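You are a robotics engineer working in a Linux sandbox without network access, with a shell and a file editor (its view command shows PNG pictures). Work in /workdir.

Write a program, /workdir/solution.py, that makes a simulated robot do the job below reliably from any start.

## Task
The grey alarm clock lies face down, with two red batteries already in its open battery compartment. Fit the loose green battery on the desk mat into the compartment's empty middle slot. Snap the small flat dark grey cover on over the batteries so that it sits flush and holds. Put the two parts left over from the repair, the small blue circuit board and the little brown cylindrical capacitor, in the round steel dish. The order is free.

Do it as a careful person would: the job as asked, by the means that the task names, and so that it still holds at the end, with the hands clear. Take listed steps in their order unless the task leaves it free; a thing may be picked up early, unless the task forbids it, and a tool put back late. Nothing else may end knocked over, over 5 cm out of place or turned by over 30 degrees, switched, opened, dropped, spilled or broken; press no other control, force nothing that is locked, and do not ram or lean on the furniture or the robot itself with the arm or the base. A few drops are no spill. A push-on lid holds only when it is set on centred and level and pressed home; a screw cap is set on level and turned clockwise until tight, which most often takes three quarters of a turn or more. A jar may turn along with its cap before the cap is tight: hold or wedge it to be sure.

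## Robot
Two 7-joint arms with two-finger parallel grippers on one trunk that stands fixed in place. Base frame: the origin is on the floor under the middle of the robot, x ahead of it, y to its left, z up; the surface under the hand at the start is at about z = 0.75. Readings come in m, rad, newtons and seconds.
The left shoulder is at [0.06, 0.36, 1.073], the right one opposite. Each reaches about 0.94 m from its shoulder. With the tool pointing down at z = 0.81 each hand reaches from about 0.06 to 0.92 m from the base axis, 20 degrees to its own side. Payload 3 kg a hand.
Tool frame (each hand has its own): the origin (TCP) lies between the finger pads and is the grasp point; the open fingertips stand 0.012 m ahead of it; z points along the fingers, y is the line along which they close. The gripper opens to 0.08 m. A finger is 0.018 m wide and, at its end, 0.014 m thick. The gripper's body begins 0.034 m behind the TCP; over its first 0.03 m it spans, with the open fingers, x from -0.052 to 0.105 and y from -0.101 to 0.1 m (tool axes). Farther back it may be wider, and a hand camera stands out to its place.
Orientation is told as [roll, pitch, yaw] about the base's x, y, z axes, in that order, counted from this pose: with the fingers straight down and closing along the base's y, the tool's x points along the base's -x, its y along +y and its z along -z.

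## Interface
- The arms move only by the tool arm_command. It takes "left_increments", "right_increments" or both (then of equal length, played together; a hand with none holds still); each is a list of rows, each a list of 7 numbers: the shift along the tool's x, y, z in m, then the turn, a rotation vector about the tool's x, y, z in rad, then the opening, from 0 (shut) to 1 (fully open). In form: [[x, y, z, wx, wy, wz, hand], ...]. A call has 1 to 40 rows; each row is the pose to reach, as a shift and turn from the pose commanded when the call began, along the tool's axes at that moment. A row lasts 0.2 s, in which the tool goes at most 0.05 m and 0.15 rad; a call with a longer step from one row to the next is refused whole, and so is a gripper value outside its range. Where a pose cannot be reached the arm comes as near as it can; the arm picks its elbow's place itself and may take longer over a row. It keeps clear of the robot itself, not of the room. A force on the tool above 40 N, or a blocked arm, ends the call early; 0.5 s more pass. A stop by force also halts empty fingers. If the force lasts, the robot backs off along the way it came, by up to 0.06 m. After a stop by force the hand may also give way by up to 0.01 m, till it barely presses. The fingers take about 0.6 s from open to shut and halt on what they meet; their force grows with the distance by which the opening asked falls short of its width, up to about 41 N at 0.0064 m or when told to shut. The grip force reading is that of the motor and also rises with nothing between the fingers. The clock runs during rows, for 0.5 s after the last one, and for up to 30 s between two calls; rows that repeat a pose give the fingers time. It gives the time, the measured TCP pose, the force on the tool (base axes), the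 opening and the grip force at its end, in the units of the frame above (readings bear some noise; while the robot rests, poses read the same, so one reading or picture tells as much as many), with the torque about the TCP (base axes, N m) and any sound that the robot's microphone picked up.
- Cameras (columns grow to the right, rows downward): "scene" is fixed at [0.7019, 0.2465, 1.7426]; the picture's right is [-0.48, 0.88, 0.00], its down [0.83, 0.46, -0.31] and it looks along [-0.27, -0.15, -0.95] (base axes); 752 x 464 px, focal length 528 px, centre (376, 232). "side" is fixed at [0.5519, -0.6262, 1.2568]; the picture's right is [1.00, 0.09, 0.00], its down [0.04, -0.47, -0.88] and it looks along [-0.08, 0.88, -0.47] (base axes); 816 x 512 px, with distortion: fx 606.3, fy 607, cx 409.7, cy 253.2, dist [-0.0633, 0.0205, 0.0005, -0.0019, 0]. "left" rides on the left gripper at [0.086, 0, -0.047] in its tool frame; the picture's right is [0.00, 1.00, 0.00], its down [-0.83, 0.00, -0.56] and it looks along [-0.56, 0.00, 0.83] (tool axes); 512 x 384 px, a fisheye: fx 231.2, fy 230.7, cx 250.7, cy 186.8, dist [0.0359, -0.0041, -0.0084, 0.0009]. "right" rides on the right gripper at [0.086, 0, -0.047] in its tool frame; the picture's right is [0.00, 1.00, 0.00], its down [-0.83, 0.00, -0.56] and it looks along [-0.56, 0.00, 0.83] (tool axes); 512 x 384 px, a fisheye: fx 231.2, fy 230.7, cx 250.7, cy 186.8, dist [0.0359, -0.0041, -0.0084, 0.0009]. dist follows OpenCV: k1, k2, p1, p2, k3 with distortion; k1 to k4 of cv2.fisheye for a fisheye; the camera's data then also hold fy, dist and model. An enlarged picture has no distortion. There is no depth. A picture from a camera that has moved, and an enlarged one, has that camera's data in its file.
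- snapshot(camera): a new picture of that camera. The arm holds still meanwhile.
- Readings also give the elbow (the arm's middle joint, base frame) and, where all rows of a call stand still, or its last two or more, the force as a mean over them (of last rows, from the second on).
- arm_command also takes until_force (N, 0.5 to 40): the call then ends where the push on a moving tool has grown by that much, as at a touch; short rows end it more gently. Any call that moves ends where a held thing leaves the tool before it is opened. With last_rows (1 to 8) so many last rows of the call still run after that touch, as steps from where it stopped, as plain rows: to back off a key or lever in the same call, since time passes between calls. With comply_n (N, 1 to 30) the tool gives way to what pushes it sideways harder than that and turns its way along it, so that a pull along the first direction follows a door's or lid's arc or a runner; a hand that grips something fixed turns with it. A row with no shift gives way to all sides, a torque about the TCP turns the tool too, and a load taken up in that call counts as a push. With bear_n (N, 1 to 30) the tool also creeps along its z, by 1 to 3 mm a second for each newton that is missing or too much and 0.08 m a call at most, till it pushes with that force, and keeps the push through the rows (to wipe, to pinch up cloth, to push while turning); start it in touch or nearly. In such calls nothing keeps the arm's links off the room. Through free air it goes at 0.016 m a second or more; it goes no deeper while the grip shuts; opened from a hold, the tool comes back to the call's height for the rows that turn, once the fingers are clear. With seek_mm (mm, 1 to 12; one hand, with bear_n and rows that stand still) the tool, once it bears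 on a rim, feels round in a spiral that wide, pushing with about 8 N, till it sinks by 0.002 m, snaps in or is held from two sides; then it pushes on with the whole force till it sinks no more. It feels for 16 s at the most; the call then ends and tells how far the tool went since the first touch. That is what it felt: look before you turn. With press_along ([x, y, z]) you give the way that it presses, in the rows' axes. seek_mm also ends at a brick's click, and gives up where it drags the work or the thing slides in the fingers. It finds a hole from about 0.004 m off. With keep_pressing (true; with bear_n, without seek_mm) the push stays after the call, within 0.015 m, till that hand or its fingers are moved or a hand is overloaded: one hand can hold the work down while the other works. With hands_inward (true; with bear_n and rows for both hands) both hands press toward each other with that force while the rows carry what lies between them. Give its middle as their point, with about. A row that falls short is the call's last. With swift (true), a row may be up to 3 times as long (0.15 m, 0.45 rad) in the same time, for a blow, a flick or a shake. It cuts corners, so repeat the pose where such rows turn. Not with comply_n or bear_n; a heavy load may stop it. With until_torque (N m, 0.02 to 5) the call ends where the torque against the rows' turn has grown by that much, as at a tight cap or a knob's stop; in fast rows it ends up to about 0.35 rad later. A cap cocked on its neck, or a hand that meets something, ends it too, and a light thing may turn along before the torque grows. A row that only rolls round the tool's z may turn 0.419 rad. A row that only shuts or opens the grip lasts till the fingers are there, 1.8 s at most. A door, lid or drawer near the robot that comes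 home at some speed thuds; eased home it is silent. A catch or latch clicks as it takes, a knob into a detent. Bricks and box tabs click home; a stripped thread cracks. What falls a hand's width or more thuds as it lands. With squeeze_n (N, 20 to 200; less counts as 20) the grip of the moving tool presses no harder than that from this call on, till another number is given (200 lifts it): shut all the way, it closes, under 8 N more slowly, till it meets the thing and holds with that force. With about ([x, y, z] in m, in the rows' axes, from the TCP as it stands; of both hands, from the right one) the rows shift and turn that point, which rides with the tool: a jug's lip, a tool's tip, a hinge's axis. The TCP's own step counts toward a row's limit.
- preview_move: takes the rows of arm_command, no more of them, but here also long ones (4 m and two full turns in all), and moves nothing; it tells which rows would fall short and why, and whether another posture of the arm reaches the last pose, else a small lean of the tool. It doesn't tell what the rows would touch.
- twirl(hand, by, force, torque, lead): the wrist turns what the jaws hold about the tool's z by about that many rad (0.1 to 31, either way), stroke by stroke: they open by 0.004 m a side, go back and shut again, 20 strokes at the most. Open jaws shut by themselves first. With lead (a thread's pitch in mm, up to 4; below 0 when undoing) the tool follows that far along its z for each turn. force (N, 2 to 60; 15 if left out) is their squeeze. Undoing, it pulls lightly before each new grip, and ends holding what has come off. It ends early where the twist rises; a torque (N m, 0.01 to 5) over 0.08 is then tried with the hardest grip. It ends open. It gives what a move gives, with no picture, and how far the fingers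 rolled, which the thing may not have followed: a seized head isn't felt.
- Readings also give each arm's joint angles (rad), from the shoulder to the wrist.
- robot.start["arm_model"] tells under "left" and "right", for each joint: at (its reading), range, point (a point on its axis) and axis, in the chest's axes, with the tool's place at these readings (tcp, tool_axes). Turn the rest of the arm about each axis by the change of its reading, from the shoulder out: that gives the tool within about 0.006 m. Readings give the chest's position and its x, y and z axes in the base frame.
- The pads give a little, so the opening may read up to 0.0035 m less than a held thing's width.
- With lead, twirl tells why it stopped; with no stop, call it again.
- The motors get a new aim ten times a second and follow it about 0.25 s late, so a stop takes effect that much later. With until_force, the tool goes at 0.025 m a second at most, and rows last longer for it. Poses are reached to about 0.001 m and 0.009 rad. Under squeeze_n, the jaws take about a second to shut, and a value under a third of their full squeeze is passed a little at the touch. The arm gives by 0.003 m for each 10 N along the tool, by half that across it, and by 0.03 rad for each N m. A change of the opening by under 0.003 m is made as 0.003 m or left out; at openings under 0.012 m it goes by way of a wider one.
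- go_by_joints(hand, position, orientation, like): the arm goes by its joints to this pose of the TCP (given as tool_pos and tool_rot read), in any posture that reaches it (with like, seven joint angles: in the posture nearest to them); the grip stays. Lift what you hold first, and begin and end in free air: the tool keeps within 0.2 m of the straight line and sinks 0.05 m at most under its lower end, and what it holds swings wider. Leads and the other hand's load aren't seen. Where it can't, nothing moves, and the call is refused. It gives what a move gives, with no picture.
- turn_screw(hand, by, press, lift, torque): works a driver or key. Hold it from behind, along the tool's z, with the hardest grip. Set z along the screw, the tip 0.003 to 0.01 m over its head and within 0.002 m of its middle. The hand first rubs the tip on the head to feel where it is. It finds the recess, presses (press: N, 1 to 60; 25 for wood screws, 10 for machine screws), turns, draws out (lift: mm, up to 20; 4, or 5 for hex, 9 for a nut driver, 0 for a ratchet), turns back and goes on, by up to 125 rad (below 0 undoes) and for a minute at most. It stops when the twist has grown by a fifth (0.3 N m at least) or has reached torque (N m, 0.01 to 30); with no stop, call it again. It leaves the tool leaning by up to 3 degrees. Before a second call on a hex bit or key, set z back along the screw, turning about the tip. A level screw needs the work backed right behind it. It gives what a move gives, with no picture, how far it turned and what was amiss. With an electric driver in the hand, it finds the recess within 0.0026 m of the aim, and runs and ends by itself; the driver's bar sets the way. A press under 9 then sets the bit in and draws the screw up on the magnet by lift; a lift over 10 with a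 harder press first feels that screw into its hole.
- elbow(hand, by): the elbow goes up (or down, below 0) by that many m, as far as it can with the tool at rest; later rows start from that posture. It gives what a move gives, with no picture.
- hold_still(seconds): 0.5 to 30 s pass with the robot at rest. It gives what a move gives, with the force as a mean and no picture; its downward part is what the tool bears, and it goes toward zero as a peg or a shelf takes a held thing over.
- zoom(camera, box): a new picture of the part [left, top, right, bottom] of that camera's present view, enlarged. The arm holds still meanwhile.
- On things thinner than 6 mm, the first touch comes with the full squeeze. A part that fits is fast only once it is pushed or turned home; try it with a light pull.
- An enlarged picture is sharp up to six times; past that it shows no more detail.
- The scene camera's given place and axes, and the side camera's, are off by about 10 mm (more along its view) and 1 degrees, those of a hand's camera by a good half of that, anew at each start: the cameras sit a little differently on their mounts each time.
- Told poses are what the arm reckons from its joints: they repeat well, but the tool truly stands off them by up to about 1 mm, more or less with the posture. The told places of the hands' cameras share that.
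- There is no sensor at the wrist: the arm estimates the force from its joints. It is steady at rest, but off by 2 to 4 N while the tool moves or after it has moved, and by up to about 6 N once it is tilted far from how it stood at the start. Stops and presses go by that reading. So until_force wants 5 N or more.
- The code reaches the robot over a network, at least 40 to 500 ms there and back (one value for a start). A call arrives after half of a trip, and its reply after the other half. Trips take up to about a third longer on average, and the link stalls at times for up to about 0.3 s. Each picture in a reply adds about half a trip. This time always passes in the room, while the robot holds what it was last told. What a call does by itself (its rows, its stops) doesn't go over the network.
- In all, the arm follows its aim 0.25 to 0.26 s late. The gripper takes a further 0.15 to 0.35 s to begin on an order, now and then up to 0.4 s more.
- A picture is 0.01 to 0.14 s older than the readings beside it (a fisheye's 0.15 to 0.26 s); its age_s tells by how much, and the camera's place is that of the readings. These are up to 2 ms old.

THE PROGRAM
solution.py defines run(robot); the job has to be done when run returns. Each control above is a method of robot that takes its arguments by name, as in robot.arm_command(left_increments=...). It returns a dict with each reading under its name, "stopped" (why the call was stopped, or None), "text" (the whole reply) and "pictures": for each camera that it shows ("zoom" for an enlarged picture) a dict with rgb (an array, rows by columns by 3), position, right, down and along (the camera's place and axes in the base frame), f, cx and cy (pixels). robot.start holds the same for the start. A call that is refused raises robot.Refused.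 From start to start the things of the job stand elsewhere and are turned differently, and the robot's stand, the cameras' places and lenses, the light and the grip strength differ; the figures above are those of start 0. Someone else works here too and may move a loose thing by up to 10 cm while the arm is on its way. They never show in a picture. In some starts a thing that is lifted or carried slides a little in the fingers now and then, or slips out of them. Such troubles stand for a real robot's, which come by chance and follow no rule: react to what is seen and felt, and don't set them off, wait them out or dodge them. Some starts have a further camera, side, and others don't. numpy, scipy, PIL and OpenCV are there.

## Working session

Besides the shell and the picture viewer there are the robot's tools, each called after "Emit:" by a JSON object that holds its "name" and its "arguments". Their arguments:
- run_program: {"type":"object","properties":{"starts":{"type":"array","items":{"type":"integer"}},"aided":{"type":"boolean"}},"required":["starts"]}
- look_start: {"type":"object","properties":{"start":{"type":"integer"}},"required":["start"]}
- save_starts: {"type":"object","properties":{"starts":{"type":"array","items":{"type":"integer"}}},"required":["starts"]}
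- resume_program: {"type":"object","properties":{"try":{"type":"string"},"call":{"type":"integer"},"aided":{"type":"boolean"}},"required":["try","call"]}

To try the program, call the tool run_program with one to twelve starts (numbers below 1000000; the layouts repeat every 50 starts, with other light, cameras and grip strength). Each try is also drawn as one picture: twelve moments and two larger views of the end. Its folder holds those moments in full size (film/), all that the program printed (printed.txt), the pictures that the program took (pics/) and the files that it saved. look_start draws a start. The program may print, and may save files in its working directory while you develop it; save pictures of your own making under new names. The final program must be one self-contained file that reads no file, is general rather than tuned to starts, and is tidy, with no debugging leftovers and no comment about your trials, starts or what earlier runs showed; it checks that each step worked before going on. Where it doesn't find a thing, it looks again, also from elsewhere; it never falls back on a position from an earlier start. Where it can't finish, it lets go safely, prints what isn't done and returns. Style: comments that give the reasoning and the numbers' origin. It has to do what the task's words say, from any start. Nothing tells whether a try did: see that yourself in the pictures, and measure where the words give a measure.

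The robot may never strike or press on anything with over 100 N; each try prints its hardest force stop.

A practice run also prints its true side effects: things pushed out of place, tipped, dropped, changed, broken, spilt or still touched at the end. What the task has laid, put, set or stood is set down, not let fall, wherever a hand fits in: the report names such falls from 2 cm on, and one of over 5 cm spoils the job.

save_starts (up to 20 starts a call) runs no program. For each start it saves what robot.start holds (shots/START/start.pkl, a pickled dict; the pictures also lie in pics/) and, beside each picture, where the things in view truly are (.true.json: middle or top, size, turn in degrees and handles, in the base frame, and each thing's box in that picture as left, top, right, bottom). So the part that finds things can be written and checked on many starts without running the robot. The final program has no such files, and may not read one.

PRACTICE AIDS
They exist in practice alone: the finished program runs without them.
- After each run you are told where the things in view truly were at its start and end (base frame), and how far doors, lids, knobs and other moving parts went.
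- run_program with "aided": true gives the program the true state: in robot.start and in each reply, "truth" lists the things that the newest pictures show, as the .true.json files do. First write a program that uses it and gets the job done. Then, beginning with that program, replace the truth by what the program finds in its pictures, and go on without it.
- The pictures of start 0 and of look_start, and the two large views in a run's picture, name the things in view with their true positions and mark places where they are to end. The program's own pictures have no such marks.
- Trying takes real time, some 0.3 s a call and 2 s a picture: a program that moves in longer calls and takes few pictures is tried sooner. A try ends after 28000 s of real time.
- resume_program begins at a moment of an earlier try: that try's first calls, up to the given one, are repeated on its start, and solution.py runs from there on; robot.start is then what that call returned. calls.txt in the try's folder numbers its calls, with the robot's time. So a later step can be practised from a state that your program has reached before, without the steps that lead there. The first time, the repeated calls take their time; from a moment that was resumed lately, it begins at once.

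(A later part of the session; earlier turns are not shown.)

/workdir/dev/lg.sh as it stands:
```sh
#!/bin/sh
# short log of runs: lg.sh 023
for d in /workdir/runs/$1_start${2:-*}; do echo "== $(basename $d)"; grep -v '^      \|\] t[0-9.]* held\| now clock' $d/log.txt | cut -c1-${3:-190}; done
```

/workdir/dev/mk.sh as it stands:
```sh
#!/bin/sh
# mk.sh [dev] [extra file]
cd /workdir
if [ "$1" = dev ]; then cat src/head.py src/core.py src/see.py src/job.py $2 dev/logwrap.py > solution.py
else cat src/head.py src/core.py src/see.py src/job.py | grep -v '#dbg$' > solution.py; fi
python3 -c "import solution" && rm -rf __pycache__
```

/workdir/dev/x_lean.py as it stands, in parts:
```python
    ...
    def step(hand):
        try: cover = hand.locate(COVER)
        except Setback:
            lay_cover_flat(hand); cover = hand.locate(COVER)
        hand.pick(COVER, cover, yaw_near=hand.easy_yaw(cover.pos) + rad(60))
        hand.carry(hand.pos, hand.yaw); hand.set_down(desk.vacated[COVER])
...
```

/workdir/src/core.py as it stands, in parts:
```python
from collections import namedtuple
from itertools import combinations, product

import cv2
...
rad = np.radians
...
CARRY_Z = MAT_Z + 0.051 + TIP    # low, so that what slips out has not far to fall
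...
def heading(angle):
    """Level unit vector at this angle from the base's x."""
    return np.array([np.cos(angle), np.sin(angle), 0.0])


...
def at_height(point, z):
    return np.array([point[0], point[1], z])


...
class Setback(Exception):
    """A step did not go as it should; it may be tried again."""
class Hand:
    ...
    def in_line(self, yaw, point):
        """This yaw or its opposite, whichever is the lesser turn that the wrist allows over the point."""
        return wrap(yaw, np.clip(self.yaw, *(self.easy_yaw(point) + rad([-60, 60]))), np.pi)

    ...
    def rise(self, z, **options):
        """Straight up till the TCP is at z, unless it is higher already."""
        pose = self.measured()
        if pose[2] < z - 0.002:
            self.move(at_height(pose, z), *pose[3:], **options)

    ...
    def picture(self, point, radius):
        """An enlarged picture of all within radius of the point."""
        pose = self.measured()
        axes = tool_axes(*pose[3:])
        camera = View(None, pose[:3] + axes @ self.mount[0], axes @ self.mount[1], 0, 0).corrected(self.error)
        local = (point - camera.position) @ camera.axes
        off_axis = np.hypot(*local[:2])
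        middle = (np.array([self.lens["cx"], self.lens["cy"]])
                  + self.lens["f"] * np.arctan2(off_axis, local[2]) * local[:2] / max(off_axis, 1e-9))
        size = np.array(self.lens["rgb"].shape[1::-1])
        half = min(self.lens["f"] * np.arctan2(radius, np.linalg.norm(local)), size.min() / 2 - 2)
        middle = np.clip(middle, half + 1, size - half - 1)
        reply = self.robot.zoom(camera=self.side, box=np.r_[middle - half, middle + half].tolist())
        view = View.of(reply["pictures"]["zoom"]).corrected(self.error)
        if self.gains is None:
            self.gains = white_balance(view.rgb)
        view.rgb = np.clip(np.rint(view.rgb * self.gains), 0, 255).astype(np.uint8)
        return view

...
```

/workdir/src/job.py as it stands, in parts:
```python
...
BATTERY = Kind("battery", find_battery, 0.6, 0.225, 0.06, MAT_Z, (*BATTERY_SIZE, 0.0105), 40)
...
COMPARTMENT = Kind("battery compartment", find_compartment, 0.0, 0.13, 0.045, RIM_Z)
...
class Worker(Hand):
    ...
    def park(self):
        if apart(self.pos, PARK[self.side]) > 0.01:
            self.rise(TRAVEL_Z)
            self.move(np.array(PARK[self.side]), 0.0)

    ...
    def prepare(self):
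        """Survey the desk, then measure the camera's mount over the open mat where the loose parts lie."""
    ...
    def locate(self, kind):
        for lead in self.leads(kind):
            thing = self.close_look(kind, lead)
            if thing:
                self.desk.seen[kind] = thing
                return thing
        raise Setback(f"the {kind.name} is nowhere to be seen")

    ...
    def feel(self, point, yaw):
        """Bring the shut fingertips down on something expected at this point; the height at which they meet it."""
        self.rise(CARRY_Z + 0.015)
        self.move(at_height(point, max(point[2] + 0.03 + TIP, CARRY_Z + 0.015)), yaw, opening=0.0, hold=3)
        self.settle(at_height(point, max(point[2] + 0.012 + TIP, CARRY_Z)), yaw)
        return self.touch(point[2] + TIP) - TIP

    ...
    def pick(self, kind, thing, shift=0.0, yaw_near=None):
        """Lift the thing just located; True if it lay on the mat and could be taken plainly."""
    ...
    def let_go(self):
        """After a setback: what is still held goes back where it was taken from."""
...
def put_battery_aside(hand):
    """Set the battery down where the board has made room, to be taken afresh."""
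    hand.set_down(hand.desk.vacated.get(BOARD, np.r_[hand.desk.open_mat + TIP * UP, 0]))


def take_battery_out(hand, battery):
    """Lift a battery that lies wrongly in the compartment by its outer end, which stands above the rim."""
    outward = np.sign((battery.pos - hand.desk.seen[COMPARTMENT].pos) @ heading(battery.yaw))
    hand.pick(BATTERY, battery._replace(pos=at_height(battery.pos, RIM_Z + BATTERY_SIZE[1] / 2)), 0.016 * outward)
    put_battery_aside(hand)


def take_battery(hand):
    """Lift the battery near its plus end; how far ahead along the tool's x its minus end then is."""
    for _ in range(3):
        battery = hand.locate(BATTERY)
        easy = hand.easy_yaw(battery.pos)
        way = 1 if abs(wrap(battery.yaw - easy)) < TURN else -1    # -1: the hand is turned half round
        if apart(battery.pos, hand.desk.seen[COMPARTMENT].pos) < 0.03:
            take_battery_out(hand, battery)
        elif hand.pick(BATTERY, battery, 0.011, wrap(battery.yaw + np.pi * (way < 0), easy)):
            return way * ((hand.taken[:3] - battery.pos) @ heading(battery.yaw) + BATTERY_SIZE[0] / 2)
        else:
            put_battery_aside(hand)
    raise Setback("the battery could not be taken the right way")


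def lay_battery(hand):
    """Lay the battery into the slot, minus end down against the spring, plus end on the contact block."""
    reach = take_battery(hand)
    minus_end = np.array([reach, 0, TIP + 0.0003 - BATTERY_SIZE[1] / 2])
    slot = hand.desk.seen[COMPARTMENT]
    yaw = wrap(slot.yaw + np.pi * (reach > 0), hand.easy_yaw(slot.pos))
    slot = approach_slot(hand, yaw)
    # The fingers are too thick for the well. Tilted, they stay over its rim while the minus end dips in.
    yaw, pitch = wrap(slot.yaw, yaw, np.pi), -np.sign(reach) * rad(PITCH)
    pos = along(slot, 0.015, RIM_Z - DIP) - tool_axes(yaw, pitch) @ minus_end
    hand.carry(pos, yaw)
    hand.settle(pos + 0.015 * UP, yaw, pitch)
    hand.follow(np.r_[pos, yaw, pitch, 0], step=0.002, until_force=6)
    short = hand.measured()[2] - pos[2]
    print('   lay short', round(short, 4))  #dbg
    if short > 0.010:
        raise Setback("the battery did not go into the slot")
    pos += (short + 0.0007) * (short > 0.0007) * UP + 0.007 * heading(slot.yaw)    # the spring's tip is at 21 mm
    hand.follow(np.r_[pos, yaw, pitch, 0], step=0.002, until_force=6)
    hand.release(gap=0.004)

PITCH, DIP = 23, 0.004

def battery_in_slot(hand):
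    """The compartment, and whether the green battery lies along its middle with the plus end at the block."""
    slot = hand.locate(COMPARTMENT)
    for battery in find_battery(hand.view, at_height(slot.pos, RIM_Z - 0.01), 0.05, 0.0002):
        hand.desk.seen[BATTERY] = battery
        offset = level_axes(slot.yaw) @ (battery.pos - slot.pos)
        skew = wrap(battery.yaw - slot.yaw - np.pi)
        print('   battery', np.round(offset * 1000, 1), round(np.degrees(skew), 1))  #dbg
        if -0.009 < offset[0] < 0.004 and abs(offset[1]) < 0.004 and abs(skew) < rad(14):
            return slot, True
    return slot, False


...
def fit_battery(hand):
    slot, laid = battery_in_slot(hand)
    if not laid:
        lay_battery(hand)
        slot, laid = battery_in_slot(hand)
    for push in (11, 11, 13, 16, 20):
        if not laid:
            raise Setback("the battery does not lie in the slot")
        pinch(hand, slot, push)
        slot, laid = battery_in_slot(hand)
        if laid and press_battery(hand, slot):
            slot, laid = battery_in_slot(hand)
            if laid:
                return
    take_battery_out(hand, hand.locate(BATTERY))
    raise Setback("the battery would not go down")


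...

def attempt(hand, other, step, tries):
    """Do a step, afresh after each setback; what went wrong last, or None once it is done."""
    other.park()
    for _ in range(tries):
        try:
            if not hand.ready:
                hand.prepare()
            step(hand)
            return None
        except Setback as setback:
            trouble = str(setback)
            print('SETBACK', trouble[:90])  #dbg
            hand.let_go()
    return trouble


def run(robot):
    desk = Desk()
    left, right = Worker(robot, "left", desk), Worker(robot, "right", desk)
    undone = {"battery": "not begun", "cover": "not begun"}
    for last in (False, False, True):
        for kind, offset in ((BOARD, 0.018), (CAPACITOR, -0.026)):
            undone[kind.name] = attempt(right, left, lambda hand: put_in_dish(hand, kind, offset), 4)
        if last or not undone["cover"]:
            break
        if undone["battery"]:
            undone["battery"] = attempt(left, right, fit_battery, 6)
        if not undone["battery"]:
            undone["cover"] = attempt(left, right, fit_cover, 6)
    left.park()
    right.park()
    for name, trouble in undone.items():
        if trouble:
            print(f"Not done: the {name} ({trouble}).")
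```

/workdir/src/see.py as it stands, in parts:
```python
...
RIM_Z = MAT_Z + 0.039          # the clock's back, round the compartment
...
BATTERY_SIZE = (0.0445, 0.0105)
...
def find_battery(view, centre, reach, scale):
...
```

```bash
cd /workdir; cat src/see.py; cat dev/x_t1.py dev/x_drop.py dev/logwrap.py dev/l.sh
```

```text
# The things, as measured in close-up pictures and by touch (metres).
RIM_Z = MAT_Z + 0.039          # the clock's back, round the compartment
DISH_Z = MAT_Z + 0.042         # the dish's rim
DISH_FLOOR_Z = MAT_Z + 0.014
DISH_RADIUS = 0.074
OPENING_SIZE = (0.052, 0.0348)
COVER_SIZE = (0.057, 0.040)
BOARD_SIZE = (0.0425, 0.032)
CAPACITOR_SIZE = (0.025, 0.012)    # without its wires
BATTERY_SIZE = (0.0445, 0.0105)
SLEEVE = 0.0345                # a battery's coloured part; the gold band and the nub follow it
SLEEVE_OFFSET = 0.0046         # from the middle of that part to the middle of the battery

Thing = namedtuple("Thing", "pos yaw score")
Patch = namedtuple("Patch", "pos yaw length width fill")


def colours(rgb):
    """Masks by the ratios of the channels, which shade and exposure leave alone.

    The mat has red/green 0.85 to 1.05 and blue/green 1.0 to 1.25; each limit lies between that and
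    the palest look of the thing it is for.
    """
    r, g, b = np.moveaxis(cv2.GaussianBlur(rgb.astype(np.float32), (0, 0), 0.8) + 3, -1, 0)
    return {"green": (g > 1.3 * r) & (g > 1.1 * b),
            "blue": (b > 1.7 * r) & (b > 1.36 * g),
            "pale blue": (b > 1.42 * r) & (b > 1.25 * g),
            "brown": (r > 1.15 * g) & (r > 1.17 * b) & (r < 2.4 * g) & (b < 1.15 * g),
            "red": (r > 1.5 * g) & (r > 1.5 * b) & (r > 40),
            "deep red": (r > 2.4 * g) & (r > 2 * b),
            "gold": (r > 1.12 * b) & (g > 1.1 * b) & (r < 1.4 * g) & (r > 0.92 * g),
            "grey": (np.abs(np.log(r / g)) < 0.2) & (b > 0.85 * g) & (b < 1.4 * g)}


def disc(size, scale):
    return cv2.getStructuringElement(cv2.MORPH_ELLIPSE, (2 * round(size / scale / 2) + 1,) * 2)


def patches(plan, mask, gap):
    """Rectangles round a mask's parts that are wholly in view, specks removed and glints up to gap bridged."""
    inside = cv2.erode(plan.seen.astype(np.uint8), np.ones((5, 5)), borderValue=0)
    mask = cv2.morphologyEx((mask & plan.seen).astype(np.uint8), cv2.MORPH_OPEN, disc(0.0011, plan.scale))
    joined = cv2.morphologyEx(mask, cv2.MORPH_CLOSE, disc(gap, plan.scale))
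    for contour in cv2.findContours(joined, cv2.RETR_EXTERNAL, cv2.CHAIN_APPROX_SIMPLE)[0]:
        middle, sides, angle = cv2.minAreaRect(contour)
        if min(sides) > 1 and inside[contour[:, 0, 1], contour[:, 0, 0]].all():
            yield Patch(plan.point(middle), plan.yaw + rad(angle + 90 * (sides[1] > sides[0])),
                        (max(sides) + 1) * plan.scale, (min(sides) + 1) * plan.scale,
                        cv2.contourArea(contour) / np.prod(sides))


def cut_out(view, pos, yaw, along, across):
    """The picture within these ranges (metres from pos, along the heading yaw and across it)."""
    plan = Plan(view, pos, np.abs([along, across]).max(), 0.0004, yaw)
    (left, right), (top, bottom) = np.round(plan.middle + np.sort([along, across]) / plan.scale).astype(int)
    return plan.rgb[top:bottom + 1, left:right + 1]


def gold_heading(view, patch):
    """The heading of a battery's plus end and how much of the band there is gold."""
    ends = [patch.yaw, patch.yaw + np.pi]
    band = (patch.length / 2 + 0.002, patch.length / 2 + 0.006)
    gold = [colours(cut_out(view, patch.pos, end, band, (-0.003, 0.003)))["gold"].mean() for end in ends]
    return ends[int(np.argmax(gold))], max(gold)


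def likeness(size, true_size):
    """1 for the true size, less otherwise. What lies up on the clock looks up to a third larger."""
    return float(np.exp(-abs(np.log(size / true_size)))) if 0.85 < size / true_size < 1.42 else 0.0


def nearer(view, pos, zoom):
    """Where a thing is that looks larger than life by this factor in a plan at the height of pos.

    Sizes are measured to about 3 %, so a little more than life says nothing.
    """
    return view.position + (np.array(pos) - view.position) / (zoom if zoom > 1.05 else 1.0)


def find_battery(view, centre, reach, scale):
    plan = Plan(view, centre + BATTERY_SIZE[1] / 2 * UP, reach, scale)
    for patch in patches(plan, colours(plan.rgb)["green"], 0.004):
        if likeness(patch.length, SLEEVE) and 0.17 < patch.width / patch.length < 0.42:
            yaw, gold = gold_heading(view, patch)
            if gold > 0.25:
                pos = nearer(view, patch.pos, patch.length / SLEEVE) + SLEEVE_OFFSET * heading(yaw)
                yield Thing(pos, yaw, likeness(patch.length, SLEEVE))


def find_board(view, centre, reach, scale):
    plan = Plan(view, at_height(centre, MAT_Z + 0.002), reach, scale)
    masks = colours(plan.rgb)
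    # In glare it is hardly bluer than the mat. Its underside is all green, the clock's own board only half.
    for shade, trust in (("blue", 1.0), ("pale blue", 0.9), ("green", 0.85)):
        for patch in patches(plan, masks[shade], 0.004):
            score = likeness(patch.length, BOARD_SIZE[0]) * likeness(patch.width, BOARD_SIZE[1])
            if score and patch.fill > 0.6:
                yield Thing(nearer(view, patch.pos, patch.length / BOARD_SIZE[0]), patch.yaw, score * trust)


def find_capacitor(view, centre, reach, scale):
    length, width = CAPACITOR_SIZE
    plan = Plan(view, at_height(centre, MAT_Z + width / 2), reach, scale)
    for patch in patches(plan, colours(plan.rgb)["brown"], 0.008):
        if not (likeness(patch.length, length) and 0.14 < patch.width / patch.length < 0.8):
            continue
        # Its white stripe may hide the brown on one side, which is then the brighter side.
        edge = patch.width / 2
        sides = [np.median(cut_out(view, patch.pos, patch.yaw + turn, (-0.01, 0.01), (edge, edge + 0.002)))
                 for turn in (0, np.pi)]
        hidden = max(0.0, width - patch.width) * np.sign(sides[0] - sides[1])
        pos = patch.pos + hidden / 2 * heading(patch.yaw + np.pi / 2)
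        body = cut_out(view, pos, patch.yaw, (-0.01, 0.01), (-0.0045, 0.0045))
        brown = colours(body)["brown"]
        if brown.mean() < 0.2:
            continue
        filled = (brown | (body.min(axis=2) > 1.8 * np.median(body[brown][:, 1]))).mean()
        # It lies on the mat or on steel, unlike the brown of the desk or the fringe of a red lead.
        around = colours(cut_out(view, pos, patch.yaw, (-0.025, 0.025), (-0.018, 0.018)))
        score = likeness(patch.length, length) * filled * min(1.0, around["grey"].mean() / 0.8)
        if filled > 0.75 and score > 0.5 and around["deep red"].mean() < 0.04:
            yield Thing(nearer(view, pos, patch.length / length), patch.yaw, score)


def slopes(plan, blur, limit):
    """Change of the log brightness per blur width, squashed to under 1 so that white lines count no more than rims."""
    shade = cv2.GaussianBlur(np.log(plan.rgb.mean(axis=2, dtype=np.float32) + 8), (0, 0), blur / plan.scale)
    inside = cv2.erode(plan.seen.astype(np.uint8), disc(6 * blur, plan.scale))
    steps = np.array(np.gradient(shade)[::-1]) * (blur / plan.scale)
    return steps / (np.hypot(*steps) + limit) * inside


def find_dish(view, centre, reach, scale):
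    """Spun steel: its edges run round the middle at the rim, its glints straight out from it on the floor."""
    scale = max(scale, 0.001)
    x, y = np.meshgrid(*[np.arange(-0.08, 0.0801, scale)] * 2)
    radius, doubled = np.hypot(x, y), 2 * np.arctan2(y, x)

    def roundness(z, inner, outer, limit):
        plan = Plan(view, at_height(centre, z), reach + DISH_RADIUS, scale)
        dx, dy = slopes(plan, 0.0015, limit)
        band = (inner < radius) & (radius < outer)
        return plan, (cv2.filter2D(dx * dx - dy * dy, -1, band * np.cos(doubled) / band.sum())
                      + cv2.filter2D(2 * dx * dy, -1, band * np.sin(doubled) / band.sum()))

    plan, rim = roundness(DISH_Z, DISH_RADIUS - 0.002, DISH_RADIUS + 0.002, 0.02)
    floor = -roundness(DISH_FLOOR_Z, 0.008, 0.045, 0.003)[1]
    # The rim counts double, since parts in the dish hide some of the floor.
    _, best, _, place = cv2.minMaxLoc(np.cbrt(np.maximum(rim, 0) ** 2 * np.maximum(floor, 0)))
    yield Thing(plan.point(place), 0.0, best)


def best_rectangle(view, centre, size, reach, scale, yaws, rate):
    """The pose within reach of centre at which a rectangle of this size rates best.

    rate gets, for every place, the mean brightening outwards over each of the four sides and the
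    mean unevenness inside.
    """
    best = Thing(centre, 0.0, -np.inf)
    length, width = np.array(size) / scale
    for yaw in yaws:
        plan = Plan(view, centre, reach + size[0] / 2 + 0.003, scale, yaw)
        along, across = slopes(plan, max(1.2 * scale, 0.0003), 0.03)
        ends, flanks = cv2.blur(along, (1, int(0.9 * width) | 1)), cv2.blur(across, (int(0.9 * length) | 1, 1))
        rough = cv2.blur(np.hypot(along, across), (int(0.8 * length) | 1, int(0.8 * width) | 1))
        span = 2 * round(reach / scale) + 1

        def shifted(image, x, y):
            return cv2.getRectSubPix(image.astype(np.float32), (span, span), (plan.middle + x, plan.middle + y))

        sides = np.array([shifted(ends, length / 2, 0), -shifted(ends, -length / 2, 0),
                          shifted(flanks, 0, width / 2), -shifted(flanks, 0, -width / 2)])
        _, score, _, place = cv2.minMaxLoc(rate(sides, shifted(rough, 0, 0)))
        if score > best.score:
            best = Thing(plan.point(np.array(place) + plan.middle - (span - 1) / 2), yaw, score)
    return best


def cover_drawing(along, across, blur):
    """The cover's lines at these places, those across it positive and those along it negative."""
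    def line(off, on, length):
        return np.exp(-0.5 * (off / blur) ** 2) * (np.abs(on) < length / 2)

    length, width = COVER_SIZE
    outline = line(np.abs(along) - length / 2, across, width) - line(np.abs(across) - width / 2, along, length)
    tab = line(along - 0.022, across, 0.010) - line(np.abs(across) - 0.005, along - 0.025, 0.006)
    ribs = sum(line(along + 0.0085 + 0.003 * k, across, 0.016) for k in range(5))
    return outline + tab + 0.4 * ribs


def find_cover(view, centre, reach, scale):
    """By its lines, for on the clock it is grey on grey; its heading is that of the end with the tab."""
    scale = max(scale, 0.0003)

    def best(spot, reach, blur, yaws, zooms):
        step = max(1, int(0.8 * blur / scale))
        plan = Plan(view, spot, reach + 0.036 * max(zooms), scale)
        dx, dy = slopes(plan, scale, 0.01)
        dark_grey = colours(plan.rgb)["grey"] & (plan.rgb.max(axis=2) < 235) & plan.seen
        # Doubling an edge's angle makes both sides of a line count alike.
        cos, sin, foreign = (cv2.GaussianBlur(part.astype(np.float32), (0, 0), 0.8 * blur / scale)[::step, ::step]
                             for part in (dx * dx - dy * dy, 2 * dx * dy, ~dark_grey))
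        clutter = cos ** 2 + sin ** 2 + 0.1 * foreign + 1e-4
        half = round(0.036 * max(zooms) / scale / step)
        grid = np.array(np.meshgrid(*[np.arange(-half, half + 1) * scale * step] * 2), np.float32)
        for yaw, zoom in product(yaws, zooms):
            along, across = np.tensordot(level_axes(yaw)[:, :2] / zoom, grid, 1)
            inside = (np.abs(along) < COVER_SIZE[0] / 2 + blur) & (np.abs(across) < COVER_SIZE[1] / 2 + blur)
            drawing = cover_drawing(along, across, blur) * inside
            match, total = (cv2.matchTemplate(image.astype(np.float32), kernel.astype(np.float32), cv2.TM_CCORR)
                            for image, kernel in ((cos * np.cos(2 * yaw) + sin * np.sin(2 * yaw), drawing),
                                                  (clutter, inside)))
            _, score, _, place = cv2.minMaxLoc(match / np.sqrt(total) / np.linalg.norm(drawing))
            yield score, tuple(plan.point((np.array(place) + half) * step)), yaw, zoom

    # It may lie anywhere from the mat up to the clock's back, where it looks larger.
    most = (view.position[2] - MAT_Z) / (view.position[2] - RIM_Z)
    _, spot, yaw, zoom = max(best(at_height(centre, MAT_Z + 0.003), reach, 0.0015, rad(np.arange(0, 360, 6)),
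                                  np.linspace(1, most, 1 + round((most - 1) / 0.06))))
    _, spot, yaw, zoom = max(best(spot, 0.004, max(scale, 0.0006), yaw + rad([-4, -2, 0, 2, 4, 177, 180, 183]),
                                  zoom + np.linspace(-0.045, 0.045, 7)))
    score, spot, yaw, zoom = max(best(spot, 0.002, max(scale, 0.0004), yaw + rad(np.linspace(-1.5, 1.5, 7)),
                                      zoom + np.linspace(-0.008, 0.008, 3)))
    yield Thing(nearer(view, spot, zoom), yaw, score)


def find_leaning_cover(view, centre, facing, tilt):
    """The cover where it leans with its face toward the heading facing: the view is turned till that lies level."""
    turn = Rotation.from_rotvec(-tilt * heading(facing + np.pi / 2)).as_matrix()
    level = View(view.rgb, centre + turn @ (view.position - centre), turn @ view.axes, view.f, view.centre)
    cover = next(find_cover(level, centre, 0.04, 0.0004))
    print('   lean', round(np.degrees(tilt)), np.round(centre + turn.T @ (cover.pos - centre), 4), round(np.degrees(cover.yaw)), round(cover.score, 2))  #dbg
    return cover._replace(pos=centre + turn.T @ (cover.pos - centre))


def find_compartment(view, centre, reach, scale):
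    """The opening round two red batteries; its heading is from their gold ends to the middle spring."""
    plan = Plan(view, at_height(centre, RIM_Z - 0.006), reach, scale)
    reds = [patch for patch in patches(plan, colours(plan.rgb)["red"], 0.0035)
            if 0.8 < patch.length / SLEEVE < 1.2 and 0.005 < patch.width < 0.014]
    for one, other in combinations(reds, 2):
        turn = wrap(other.yaw - one.yaw, period=np.pi)
        between = other.pos - one.pos
        if abs(turn) < rad(12) and abs(np.linalg.norm(between) - 0.023) < 0.005 \
                and abs(between @ heading(one.yaw)) < 0.005:
            yaw = max((gold_heading(view, red) for red in (one, other)), key=lambda end: end[1])[0]
            yaw = wrap(one.yaw + turn / 2, yaw + np.pi, np.pi)
            middle = at_height((one.pos + other.pos) / 2 - 0.004 * heading(yaw), RIM_Z)
            # The red ones lie loosely, so the exact pose comes from the rim, which is lighter than the well.
            yield best_rectangle(view, middle, OPENING_SIZE, 0.003, scale, yaw + rad(np.arange(-7, 7.1, 0.5)),
                                 lambda sides, rough: sides.mean(axis=0))


def raised_points(view, other, centre, least):
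    """Points on all that stands at least this high above the mat, by the parallax between two level views."""
    base, scale = (other.position - view.position)[:2], 0.0005
    plans = [Plan(v, at_height(centre, MAT_Z), 0.095, scale, np.arctan2(base[1], base[0])) for v in (view, other)]
    greys = [np.uint8(16 * np.sqrt(cv2.cvtColor(plan.rgb, cv2.COLOR_RGB2GRAY), dtype=float)) for plan in plans]
    matcher = cv2.StereoSGBM_create(-3, 32, 7, P1=200, P2=2000, disp12MaxDiff=1, preFilterCap=31, uniquenessRatio=5,
                                    speckleWindowSize=200, speckleRange=1, mode=cv2.STEREO_SGBM_MODE_HH)
    shift = matcher.compute(*greys) / 16 * scale
    share = shift / (shift + np.linalg.norm(base))    # of the way from the mat up to the camera
    high = (share * (view.position[2] - MAT_Z) > least) & plans[0].seen & plans[1].seen
    pixels = 2 * np.argwhere(cv2.morphologyEx(high.astype(np.uint8), cv2.MORPH_OPEN, disc(0.005, scale))[::2, ::2])
    ground = plans[0].point(pixels[:, ::-1])
    return ground + (view.position - ground) * share[pixels[:, 0], pixels[:, 1], None]

exec(open('/workdir/dev/x_drop.py').read())
def run(robot):
    import os, re
    n = int(re.findall(r'start(\d+)', os.getcwd())[-1])
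    desk = Desk()
    left, right = Worker(robot, "left", desk), Worker(robot, "right", desk)
    def S(dx, dy): return lambda: desk.seen[COMPARTMENT].pos + [dx, dy, 0]
    def go(hand, other, step):
        for k in range(9):
            t = attempt(hand, other, step, 1); print('RESULT', t)
            if t is None or 'nowhere' in t: break
    attempt(right, left, lambda hand: put_in_dish(hand, BOARD, 0.018), 4)
    P = {17: [S(0.001, 0.003), S(0.002, 0.02), S(0.007, -0.008)], 20: [S(0, -0.005), S(-0.012, -0.01), S(0, -0.03)], 21: [S(0.0, 0.011), S(0.016, -0.012), S(-0.005, -0.02)]}[n]
    dropper(left, BATTERY, P)
    go(left, right, fit_battery)

def dropper(hand, kind, places):
    """practice only: the next carries of this kind end with the fingers opened at these places"""
    carry = hand.carry
    def hooked(point, yaw):
        import inspect
        names = [f.function for f in inspect.stack()]
        if hand.load is kind and places and 'set_down' not in names:
            p = places.pop(0)(); print('DROP', kind.name, np.round(p, 3))
            frac = min(1, apart(p, hand.pos) / max(apart(point, hand.pos), 1e-3))
            carry(p, hand.yaw + frac * (yaw - hand.yaw)); hand.set_opening(hand.width + 0.01); hand.rise(hand.pos[2] + 0.02); hand.set_opening(0.0)
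            raise Setback('dropped on purpose')
        carry(point, yaw)
    hand.carry = hooked


_run = run
def run(robot):
    import traceback, time, inspect, builtins
    np.set_printoptions(suppress=True, precision=4, linewidth=200)
    F = open('log.txt', 'w'); T = {}; S = dict(n=0, pics=0, inhand={}, t=0, slot=None, ev=[])
    def log(*a): builtins.print(*a, file=F); F.flush()
    globals()['print'] = lambda *a: log(f'[{S["n"]}]', *a)
    names = {'small battery': 'bat', 'capacitor': 'cap', 'salvaged circuit board': 'pcb', 'battery cover': 'cov', 'steel parts dish': 'dish', 'alarm clock': 'clock'}
    def merge(r, where):
        for t in r.get('truth', []):
            if t['name'] == 'centre clock battery slot': S['slot'] = np.array(t['top']), rad(t['yaw'])
        for t in r.get('truth', []):
            if t['name'] not in names: continue
            n = names[t['name']]; p = np.array(t['centre']); held = None
            if n == 'bat' and S['slot'] is not None:
                d = p - S['slot'][0]
                if abs(d @ heading(S['slot'][1])) < 0.008 and 0.007 < abs(d @ heading(S['slot'][1] + np.pi / 2)) < 0.016 and 0.78 < p[2] < 0.7865: continue
            if 'left_tool_pos' not in r:
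                T.setdefault(n, t); continue
            for side in ('left', 'right'):
                if r[side + '_gripper_force'] > 8 and r[side + '_width'] > 0.003:
                    ro = r[side + '_tool_rot']; A = tool_axes(ro[2], ro[1], ro[0]); loc = A.T @ (p - r[side + '_tool_pos'])
                    if abs(loc[0]) < 0.025 and -0.005 < loc[2] < 0.0175 and abs(loc[1]) < 0.01 and n not in ('dish', 'clock'):
                        held = np.r_[loc * 1000, np.degrees(wrap(rad(t['yaw']) - ro[2], 0, np.pi)), t['tilt'], np.degrees(ro[1]), r[side + '_width'] * 1000]
            if held is not None:
                old = S['inhand'].get(n)
                slid = old is not None and (np.abs(old[:3] - held[:3]).max() > 1.6 or abs(old[3] - held[3]) > 2.5)
                log(f'    [{S["n"]}] t{S["t"]:.1f} {"SLID" if slid else "held"} {n}', np.round(held, 1), t['centre'], t['foot_top_z'], where)
                if old is None or slid: S['inhand'][n] = held
                T[n] = t
            else:
                S['inhand'].pop(n, None)
                far = np.linalg.norm(np.array(T.setdefault(n, t)['centre']) - p)
                if far > 0.0025:
                    log(f'    [{S["n"]}] t{S["t"]:.1f} {"JUMP" if far > 0.012 else "now"} {n}', t['centre'], t['yaw'], t['tilt'], t['foot_top_z'], 'from', T[n]['centre'], where); T[n] = t
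    class Px:
        start = robot.start
        Refused = robot.Refused
        def __getattr__(s, k):
            def f(**kw):
                r = getattr(robot, k)(**kw); S['n'] += 1; S['pics'] += k == 'zoom'; S['t'] = r.get('t', S['t'])
                fr = inspect.currentframe(); st = []
                while fr: st.append(fr.f_code.co_name); fr = fr.f_back
                where = '<'.join(x for x in st[1:8] if x not in ('follow', 'run', '<lambda>', '<module>', 'move'))
                if k == 'zoom': log(f'      [{S["n"]}] pic {S["pics"]}', where, np.round(r['pictures']['zoom']['position'], 3))
                else:
                    side = 'left' if 'left_increments' in kw else 'right'
                    log(f'      [{S["n"]}] mv', where, side, r[side + '_tool_pos'], np.round(np.degrees(r[side + '_tool_rot']), 1), 'w', r[side + '_width'], 'gf', r[side + '_gripper_force'], 'F', r[side + '_ft_force'], 'stop' if r['stopped'] else '')
                merge(r, where)
                odd = [l[:260] for l in r['text'].split('\n') if k != 'zoom' and not l.startswith(('left', 'right', 't:', 'chest', 'truth')) and 'changed by as much' not in l and 'stops so far' not in l]
                if odd: log(f'    [{S["n"]}] ODD', where, odd)
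                return r
            return f
    merge(robot.start, 'start'); t0 = time.process_time()
    try: _run(Px())
    except Exception: log(traceback.format_exc()); builtins.print('CRASH')
    log('calls', S['n'], 'pics', S['pics'], 't', S['t'], 'cpu', round(time.process_time() - t0))
#!/bin/sh
/workdir/dev/lg.sh $1 "$2" 300 | sed 's/np.float64//g; s/array//g; s/<attempt//; s/<_run_code.*//' | grep -av "mount\| fit " | cut -c1-${3:-150}
```

```bash
cd /workdir; python3 - <<'EOF'
import re
p='src/job.py'; s=open(p).read()
old=s[s.index('def take_battery_out'):s.index('def take_battery(hand)')]
new='''def raised_end(hand, battery):
    """Which end of a battery in the compartment stands higher, by touch: 1 the plus end, -1 the other, 0 neither."""
    ends = [at_height(battery.pos + way * 0.02 * heading(battery.yaw), RIM_Z + 0.003) for way in (1, -1)]
    plus, minus = (hand.feel(end, hand.in_line(battery.yaw, end)) for end in ends)
    print('   ends', round(plus, 4), round(minus, 4))  #dbg
    hand.rise(CARRY_Z, step=0.008)
    return int(np.sign(plus - minus)) if abs(plus - minus) > 0.002 else 0


def take_battery_out(hand):
    """Lift a battery that lies wrongly in the compartment by the end that stands above the rim."""
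    end = raised_end(hand, hand.desk.seen[BATTERY])
    battery = hand.locate(BATTERY)
    hand.pick(BATTERY, battery._replace(pos=at_height(battery.pos, RIM_Z + BATTERY_SIZE[1] / 2)), 0.016 * end)
    put_battery_aside(hand)


'''
s=s.replace(old,new)
s=s.replace('''            take_battery_out(hand, battery)
''','''            take_battery_out(hand)
''')
s=s.replace('''    take_battery_out(hand, hand.locate(BATTERY))
''','''    take_battery_out(hand)
''')
s=s.replace('''    slot = hand.locate(COMPARTMENT)
    for battery in find_battery(''','''    try:
        slot = hand.locate(COMPARTMENT)
    except Setback:
        if COMPARTMENT in hand.desk.seen:    # the green battery may have come to lie on a red one
            return hand.desk.seen[COMPARTMENT], False
        raise
    for battery in find_battery(''')
s=s.replace('''    slot, laid = battery_in_slot(hand)
    if not laid:
        lay_battery(hand)
''','''    slot, laid = battery_in_slot(hand)
    if not laid or raised_end(hand, hand.desk.seen[BATTERY]) < 0:    # one that fell in may lie with its minus end up
        lay_battery(hand)
''')
s=s.replace('''PITCH, DIP = 23, 0.004

''','\n')
s=s.replace('rad(PITCH)','rad(23)').replace('RIM_Z - DIP','RIM_Z - 0.004')
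old=s[s.index('def attempt('):s.index('def run(')]
new='''def attempt(hand, other, step, tries):
    """Do a step, afresh after each setback; what went wrong last, or None once it is done."""
    for _ in range(tries):
        try:
            other.park()
            if not hand.ready:
                hand.prepare()
            step(hand)
            return None
        except (Setback, ValueError, cv2.error) as setback:    # the latter two: a picture that makes no sense
            trouble = str(setback)
            print('SETBACK', type(setback).__name__[:3], trouble[:90])  #dbg
        with suppress(Setback):
            hand.let_go()
    return trouble


'''
s=s.replace(old,new)
s=s.replace('''    left.park()
    right.park()
''','''    for hand in (left, right):
        with suppress(Setback):
            hand.park()
''')
open(p,'w').write(s)
p='src/core.py'; s=open(p).read()
s=s.replace('from collections import namedtuple\n','from collections import namedtuple\nfrom contextlib import suppress\n')
s=s.replace('''        reply = self.robot.zoom(camera=self.side, box=np.r_[middle - half, middle + half].tolist())
''','''        try:
            reply = self.robot.zoom(camera=self.side, box=np.r_[middle - half, middle + half].tolist())
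        except self.robot.Refused as refusal:
            raise Setback(f"a picture was refused: {refusal}") from None
''')
open(p,'w').write(s)
EOF
dev/mk.sh dev dev/x_t1.py; grep -n "def battery_in_slot" -B6 -A22 src/job.py
```

```text
405-        raise Setback("the battery did not go into the slot")
406-    pos += (short + 0.0007) * (short > 0.0007) * UP + 0.007 * heading(slot.yaw)    # the spring's tip is at 21 mm
407-    hand.follow(np.r_[pos, yaw, pitch, 0], step=0.002, until_force=6)
408-    hand.release(gap=0.004)
409-
410-
411:def battery_in_slot(hand):
412-    """The compartment, and whether the green battery lies along its middle with the plus end at the block."""
413-    try:
414-        slot = hand.locate(COMPARTMENT)
415-    except Setback:
416-        if COMPARTMENT in hand.desk.seen:    # the green battery may have come to lie on a red one
417-            return hand.desk.seen[COMPARTMENT], False
418-        raise
419-    for battery in find_battery(hand.view, at_height(slot.pos, RIM_Z - 0.01), 0.05, 0.0002):
420-        hand.desk.seen[BATTERY] = battery
421-        offset = level_axes(slot.yaw) @ (battery.pos - slot.pos)
422-        skew = wrap(battery.yaw - slot.yaw - np.pi)
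423-        print('   battery', np.round(offset * 1000, 1), round(np.degrees(skew), 1))  #dbg
424-        if -0.009 < offset[0] < 0.004 and abs(offset[1]) < 0.004 and abs(skew) < rad(14):
425-            return slot, True
426-    return slot, False
427-
428-
429-def pinch(hand, slot, push):
430-    """Squeeze the battery against its spring so that the plus end drops off the block."""
431-    yaw = wrap(slot.yaw - np.pi / 2, hand.easy_yaw(slot.pos))
432-
433-    def stance(width, roll, z=RIM_Z - push / STIFFNESS):
```

Emit:
{"name": "run_program", "arguments": {"starts": [17,20,21], "aided": true}}

```text
start 17: the program ran to its end; ended at 490 s after 355 calls; force stops 0; side effects: none; picture: runs/034_start17/film.png
truly, at the start (base frame, m): small battery middle [0.44, -0.141, 0.758], turned -106.0 degrees; centre clock battery slot top [0.553, 0.225, 0.779], turned -95.0 degrees; alarm clock middle [0.555, 0.246, 0.772], turned -95.0 degrees; salvaged circuit board middle [0.508, -0.169, 0.757], turned -120.0 degrees; steel parts dish middle [0.63, -0.1, 0.774], turned -90.0 degrees; capacitor middle [0.513, -0.02, 0.759], turned 64.0 degrees; keypad enter key middle [0.618, 0.037, 0.782], slid to -0.0 (shut 0.0, open 0.004); keypad plus key middle [0.656, 0.036, 0.782], slid to -0.0 (shut 0.0, open 0.004); test lead plug middle [0.436, 0.29, 0.787], turned -5.0 degrees; keypad period key middle [0.609, 0.056, 0.782], slid to -0.0 (shut 0.0, open 0.004); test lead plug middle [0.435, 0.277, 0.787], turned -5.0 degrees; keypad three key middle [0.628, 0.056, 0.782], slid to -0.0 (shut 0.0, open 0.004); range dial middle [0.431, 0.325, 0.783], turned to 135.0 degrees (shut 0.0, open 270.0); menu mouse button middle [0.535, 0.044, 0.775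], slid to -0.0 (shut 0.0, open 0.001); keypad minus key middle [0.684, 0.035, 0.782], slid to -0.0 (shut 0.0, open 0.004); keypad six key middle [0.647, 0.055, 0.782], slid to -0.0 (shut 0.0, open 0.004)
truly, at the end (base frame, m): small battery middle [0.553, 0.224, 0.784], turned -94.0 degrees; centre clock battery slot top [0.552, 0.224, 0.779], turned -94.0 degrees; alarm clock middle [0.554, 0.245, 0.772], turned -94.0 degrees; salvaged circuit board middle [0.588, -0.063, 0.771], turned 104.0 degrees; steel parts dish middle [0.572, -0.069, 0.774], turned -91.0 degrees; capacitor middle [0.513, -0.02, 0.759], turned 64.0 degrees; centre battery spring middle [0.554, 0.249, 0.784], slid to 0.0011 (shut 0.0, open 0.003); space key middle [0.617, 0.325, 0.782], slid to -0.0 (shut 0.0, open 0.004); small battery middle [0.565, 0.224, 0.784], turned -94.0 degrees; small battery middle [0.541, 0.226, 0.784], turned -94.0 degrees; second alt key middle [0.615, 0.254, 0.782], slid to -0.0 (shut 0.0, open 0.004); ribbon cable middle [0.516, 0.245, 0.778], its own corners [[0.515, 0.254, 0.762], [0.514, 0.237, 0.762], [0.526, 0.236, 0.788], [0.527, 0.253, 0.788]], 44% lying open; m key middle [0.635, 0.289, 0.782], slid to -0.0 (shut 0.0, open 0.004); n key middle [0.636, 0.308, 0.782], slid to -0.0 (shut 0.0, open 0.004); comma key middle [0.634, 0.27, 0.782], slid to -0.0 (shut 0.0, open 0.004); b key middle [0.636, 0.327, 0.782], slid to -0.0 (shut 0.0, open 0.004)
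truly, parts that move: keypad enter key slides from 0 (shut) to 4 (open) mm: -0 at the start, -0 to -0 on the way, -0 at the end; keypad plus key slides from 0 (shut) to 4 (open) mm: -0 at the start, -0 to -0 on the way, -0 at the end; keypad period key slides from 0 (shut) to 4 (open) mm: -0 at the start, -0 to -0 on the way, -0 at the end; keypad three key slides from 0 (shut) to 4 (open) mm: -0 at the start, -0 to -0 on the way, -0 at the end; range dial turns from 0 (shut) to 270 (open) degrees: 135 at the start, 135 to 135 on the way, 135 at the end; menu mouse button slides from 0 (shut) to 1 (open) mm: -0 at the start, -0 to -0 on the way, -0 at the end; keypad minus key slides from 0 (shut) to 4 (open) mm: -0 at the start, -0 to -0 on the way, -0 at the end; keypad six key slides from 0 (shut) to 4 (open) mm: -0 at the start, -0 to -0 on the way, -0 at the end

start 20: the program ran to its end; ended at 388 s after 240 calls; force stops 0; side effects: none; picture: runs/034_start20/film.png
truly, at the start (base frame, m): small battery middle [0.511, -0.238, 0.758], turned 12.0 degrees; centre clock battery slot top [0.603, 0.175, 0.779], turned -95.0 degrees; alarm clock middle [0.605, 0.196, 0.772], turned -95.0 degrees; salvaged circuit board middle [0.57, -0.224, 0.757], turned -177.0 degrees; steel parts dish middle [0.706, -0.163, 0.774], turned -8.0 degrees; capacitor middle [0.553, -0.065, 0.759], turned -151.0 degrees; small battery middle [0.591, 0.177, 0.785], turned -92.0 degrees; ribbon cable middle [0.567, 0.196, 0.777], its own corners [[0.564, 0.204, 0.762], [0.564, 0.187, 0.762], [0.577, 0.188, 0.788], [0.578, 0.205, 0.788]], 53% lying open; test lead plug middle [0.485, 0.227, 0.787], turned -5.0 degrees; test lead plug middle [0.486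, 0.24, 0.787], turned -5.0 degrees; small battery middle [0.614, 0.175, 0.785], turned -92.0 degrees; range dial middle [0.481, 0.275, 0.783], turned to 135.0 degrees (shut 0.0, open 270.0); second alt key middle [0.665, 0.204, 0.782], slid to -0.0 (shut 0.0, open 0.004); fn key middle [0.664, 0.18, 0.782], slid to -0.0 (shut 0.0, open 0.004); space key middle [0.667, 0.275, 0.782], slid to -0.0 (shut 0.0, open 0.004); clock circuit board middle [0.549, 0.19, 0.757], turned -90.0 degrees
truly, at the end (base frame, m): small battery middle [0.595, -0.227, 0.758], turned 4.0 degrees; centre clock battery slot top [0.603, 0.175, 0.779], turned -95.0 degrees; alarm clock middle [0.605, 0.196, 0.772], turned -95.0 degrees; salvaged circuit board middle [0.671, -0.184, 0.771], turned 121.0 degrees; steel parts dish middle [0.706, -0.163, 0.774], turned -8.0 degrees; capacitor middle [0.553, -0.065, 0.759], turned -151.0 degrees; plastic jug middle [0.634, -0.413, 0.818], turned -10.0 degrees; menu mouse button middle [0.585, -0.006, 0.775], slid to -0.0 (shut 0.0, open 0.001); keypad enter key middle [0.668, -0.013, 0.782], slid to -0.0 (shut 0.0, open 0.004); scroll wheel middle [0.581, 0.01, 0.777], turned to -0.0 degrees (shut 0.0, open 360.0); computer mouse middle [0.547, 0.011, 0.773], turned -91.0 degrees; keypad period key middle [0.659, 0.006, 0.782], slid to -0.0 (shut 0.0, open 0.004); keypad plus key middle [0.706, -0.014, 0.782], slid to -0.0 (shut 0.0, open 0.004); main mouse button middle [0.586, 0.026, 0.775], slid to -0.0 (shut 0.0, open 0.001); keypad three key middle [0.678, 0.006, 0.782], slid to -0.0 (shut 0.0, open 0.004); keypad six key middle [0.697, 0.005, 0.782], slid to -0.0 (shut 0.0, open 0.004)
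truly, parts that move: range dial turns from 0 (shut) to 270 (open) degrees: 135 at the start, 135 to 135 on the way, 135 at the end; second alt key slides from 0 (shut) to 4 (open) mm: -0 at the start, -0 to -0 on the way, -0 at the end; fn key slides from 0 (shut) to 4 (open) mm: -0 at the start, -0 to -0 on the way, -0 at the end; space key slides from 0 (shut) to 4 (open) mm: -0 at the start, -0 to -0 on the way, -0 at the end; menu mouse button slides from 0 (shut) to 1 (open) mm: -0 at the start, -0 to -0 on the way, -0 at the end; scroll wheel turns from 0 (shut) to 360 (open) degrees: -0 at the start, -0 to -0 on the way, -0 at the end; keypad enter key slides from 0 (shut) to 4 (open) mm: -0 at the start, -0 to -0 on the way, -0 at the end; keypad period key slides from 0 (shut) to 4 (open) mm: -0 at the start, -0 to -0 on the way, -0 at the end

start 21: the program ran to its end; ended at 802 s after 581 calls; force stops 0; side effects: none; picture: runs/034_start21/film.png
truly, at the start (base frame, m): small battery middle [0.517, -0.026, 0.758], turned 13.0 degrees; centre clock battery slot top [0.653, 0.275, 0.779], turned -95.0 degrees; alarm clock middle [0.655, 0.296, 0.772], turned -95.0 degrees; salvaged circuit board middle [0.485, -0.155, 0.757], turned 107.0 degrees; steel parts dish middle [0.735, -0.06, 0.774], turned 151.0 degrees; capacitor middle [0.522, 0.019, 0.759], turned 179.0 degrees; range dial middle [0.531, 0.375, 0.783], turned to 135.0 degrees (shut 0.0, open 270.0); test lead plug middle [0.536, 0.34, 0.787], turned -5.0 degrees; test lead plug middle [0.535, 0.326, 0.787], turned -5.0 degrees; multimeter middle [0.531, 0.379, 0.766], turned -5.0 degrees; test probe middle [0.607, 0.371, 0.759], turned -88.0 degrees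; ribbon cable middle [0.617, 0.296, 0.777], its own corners [[0.614, 0.304, 0.762], [0.614, 0.287, 0.762], [0.627, 0.287, 0.788], [0.628, 0.304, 0.788]], 53% lying open; clock circuit board middle [0.599, 0.289, 0.757], turned -90.0 degrees; small battery middle [0.641, 0.277, 0.785], turned -92.0 degrees; computer power button middle [0.755, -0.453, 1.121], slid to -0.0 (shut 0.0, open 0.002); small battery middle [0.664, 0.274, 0.785], turned -92.0 degrees
truly, at the end (base frame, m): small battery middle [0.663, 0.258, 0.784], turned -92.0 degrees; centre clock battery slot top [0.663, 0.258, 0.779], turned -92.0 degrees; alarm clock middle [0.663, 0.279, 0.772], turned -92.0 degrees; salvaged circuit board middle [0.753, -0.057, 0.771], turned 99.0 degrees; steel parts dish middle [0.735, -0.06, 0.774], turned 151.0 degrees; capacitor middle [0.522, 0.019, 0.759], turned 179.0 degrees; near battery spring middle [0.65, 0.235, 0.784], slid to 0.0011 (shut 0.0, open 0.003); rear battery spring middle [0.673, 0.234, 0.784], slid to 0.0011 (shut 0.0, open 0.003); down key middle [0.712, 0.188, 0.782], slid to -0.0 (shut 0.0, open 0.004); left key middle [0.713, 0.207, 0.782], slid to -0.0 (shut 0.0, open 0.004); right key middle [0.712, 0.168, 0.782], slid to -0.0 (shut 0.0, open 0.004); flat brush middle [0.626, 0.199, 0.773], turned 172.0 degrees; small battery middle [0.65, 0.259, 0.784], turned -92.0 degrees; small battery middle [0.675, 0.258, 0.784], turned -92.0 degrees; second ctrl key middle [0.714, 0.233, 0.782], slid to -0.0 (shut 0.0, open 0.004); up key middle [0.731, 0.187, 0.782], slid to -0.0 (shut 0.0, open 0.004)
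truly, parts that move: range dial turns from 0 (shut) to 270 (open) degrees: 135 at the start, 135 to 135 on the way, 135 at the end; computer power button slides from 0 (shut) to 2 (open) mm: -0 at the start, -0 to -0 on the way, -0 at the end; monitor power button slides from 0 (shut) to 2 (open) mm: -0 at the start, -0 to -0 on the way, -0 at the end; keypad enter key slides from 0 (shut) to 4 (open) mm: -0 at the start, -0 to -0 on the way, -0 at the end; keypad plus key slides from 0 (shut) to 4 (open) mm: -0 at the start, -0 to -0 on the way, -0 at the end; menu mouse button slides from 0 (shut) to 1 (open) mm: -0 at the start, -0 to -0 on the way, -0 at the end; scroll wheel turns from 0 (shut) to 360 (open) degrees: -0 at the start, -0 to -0 on the way, -0 at the end; main mouse button slides from 0 (shut) to 1 (open) mm: -0 at the start, -0 to -0 on the way, -0 at the end
```

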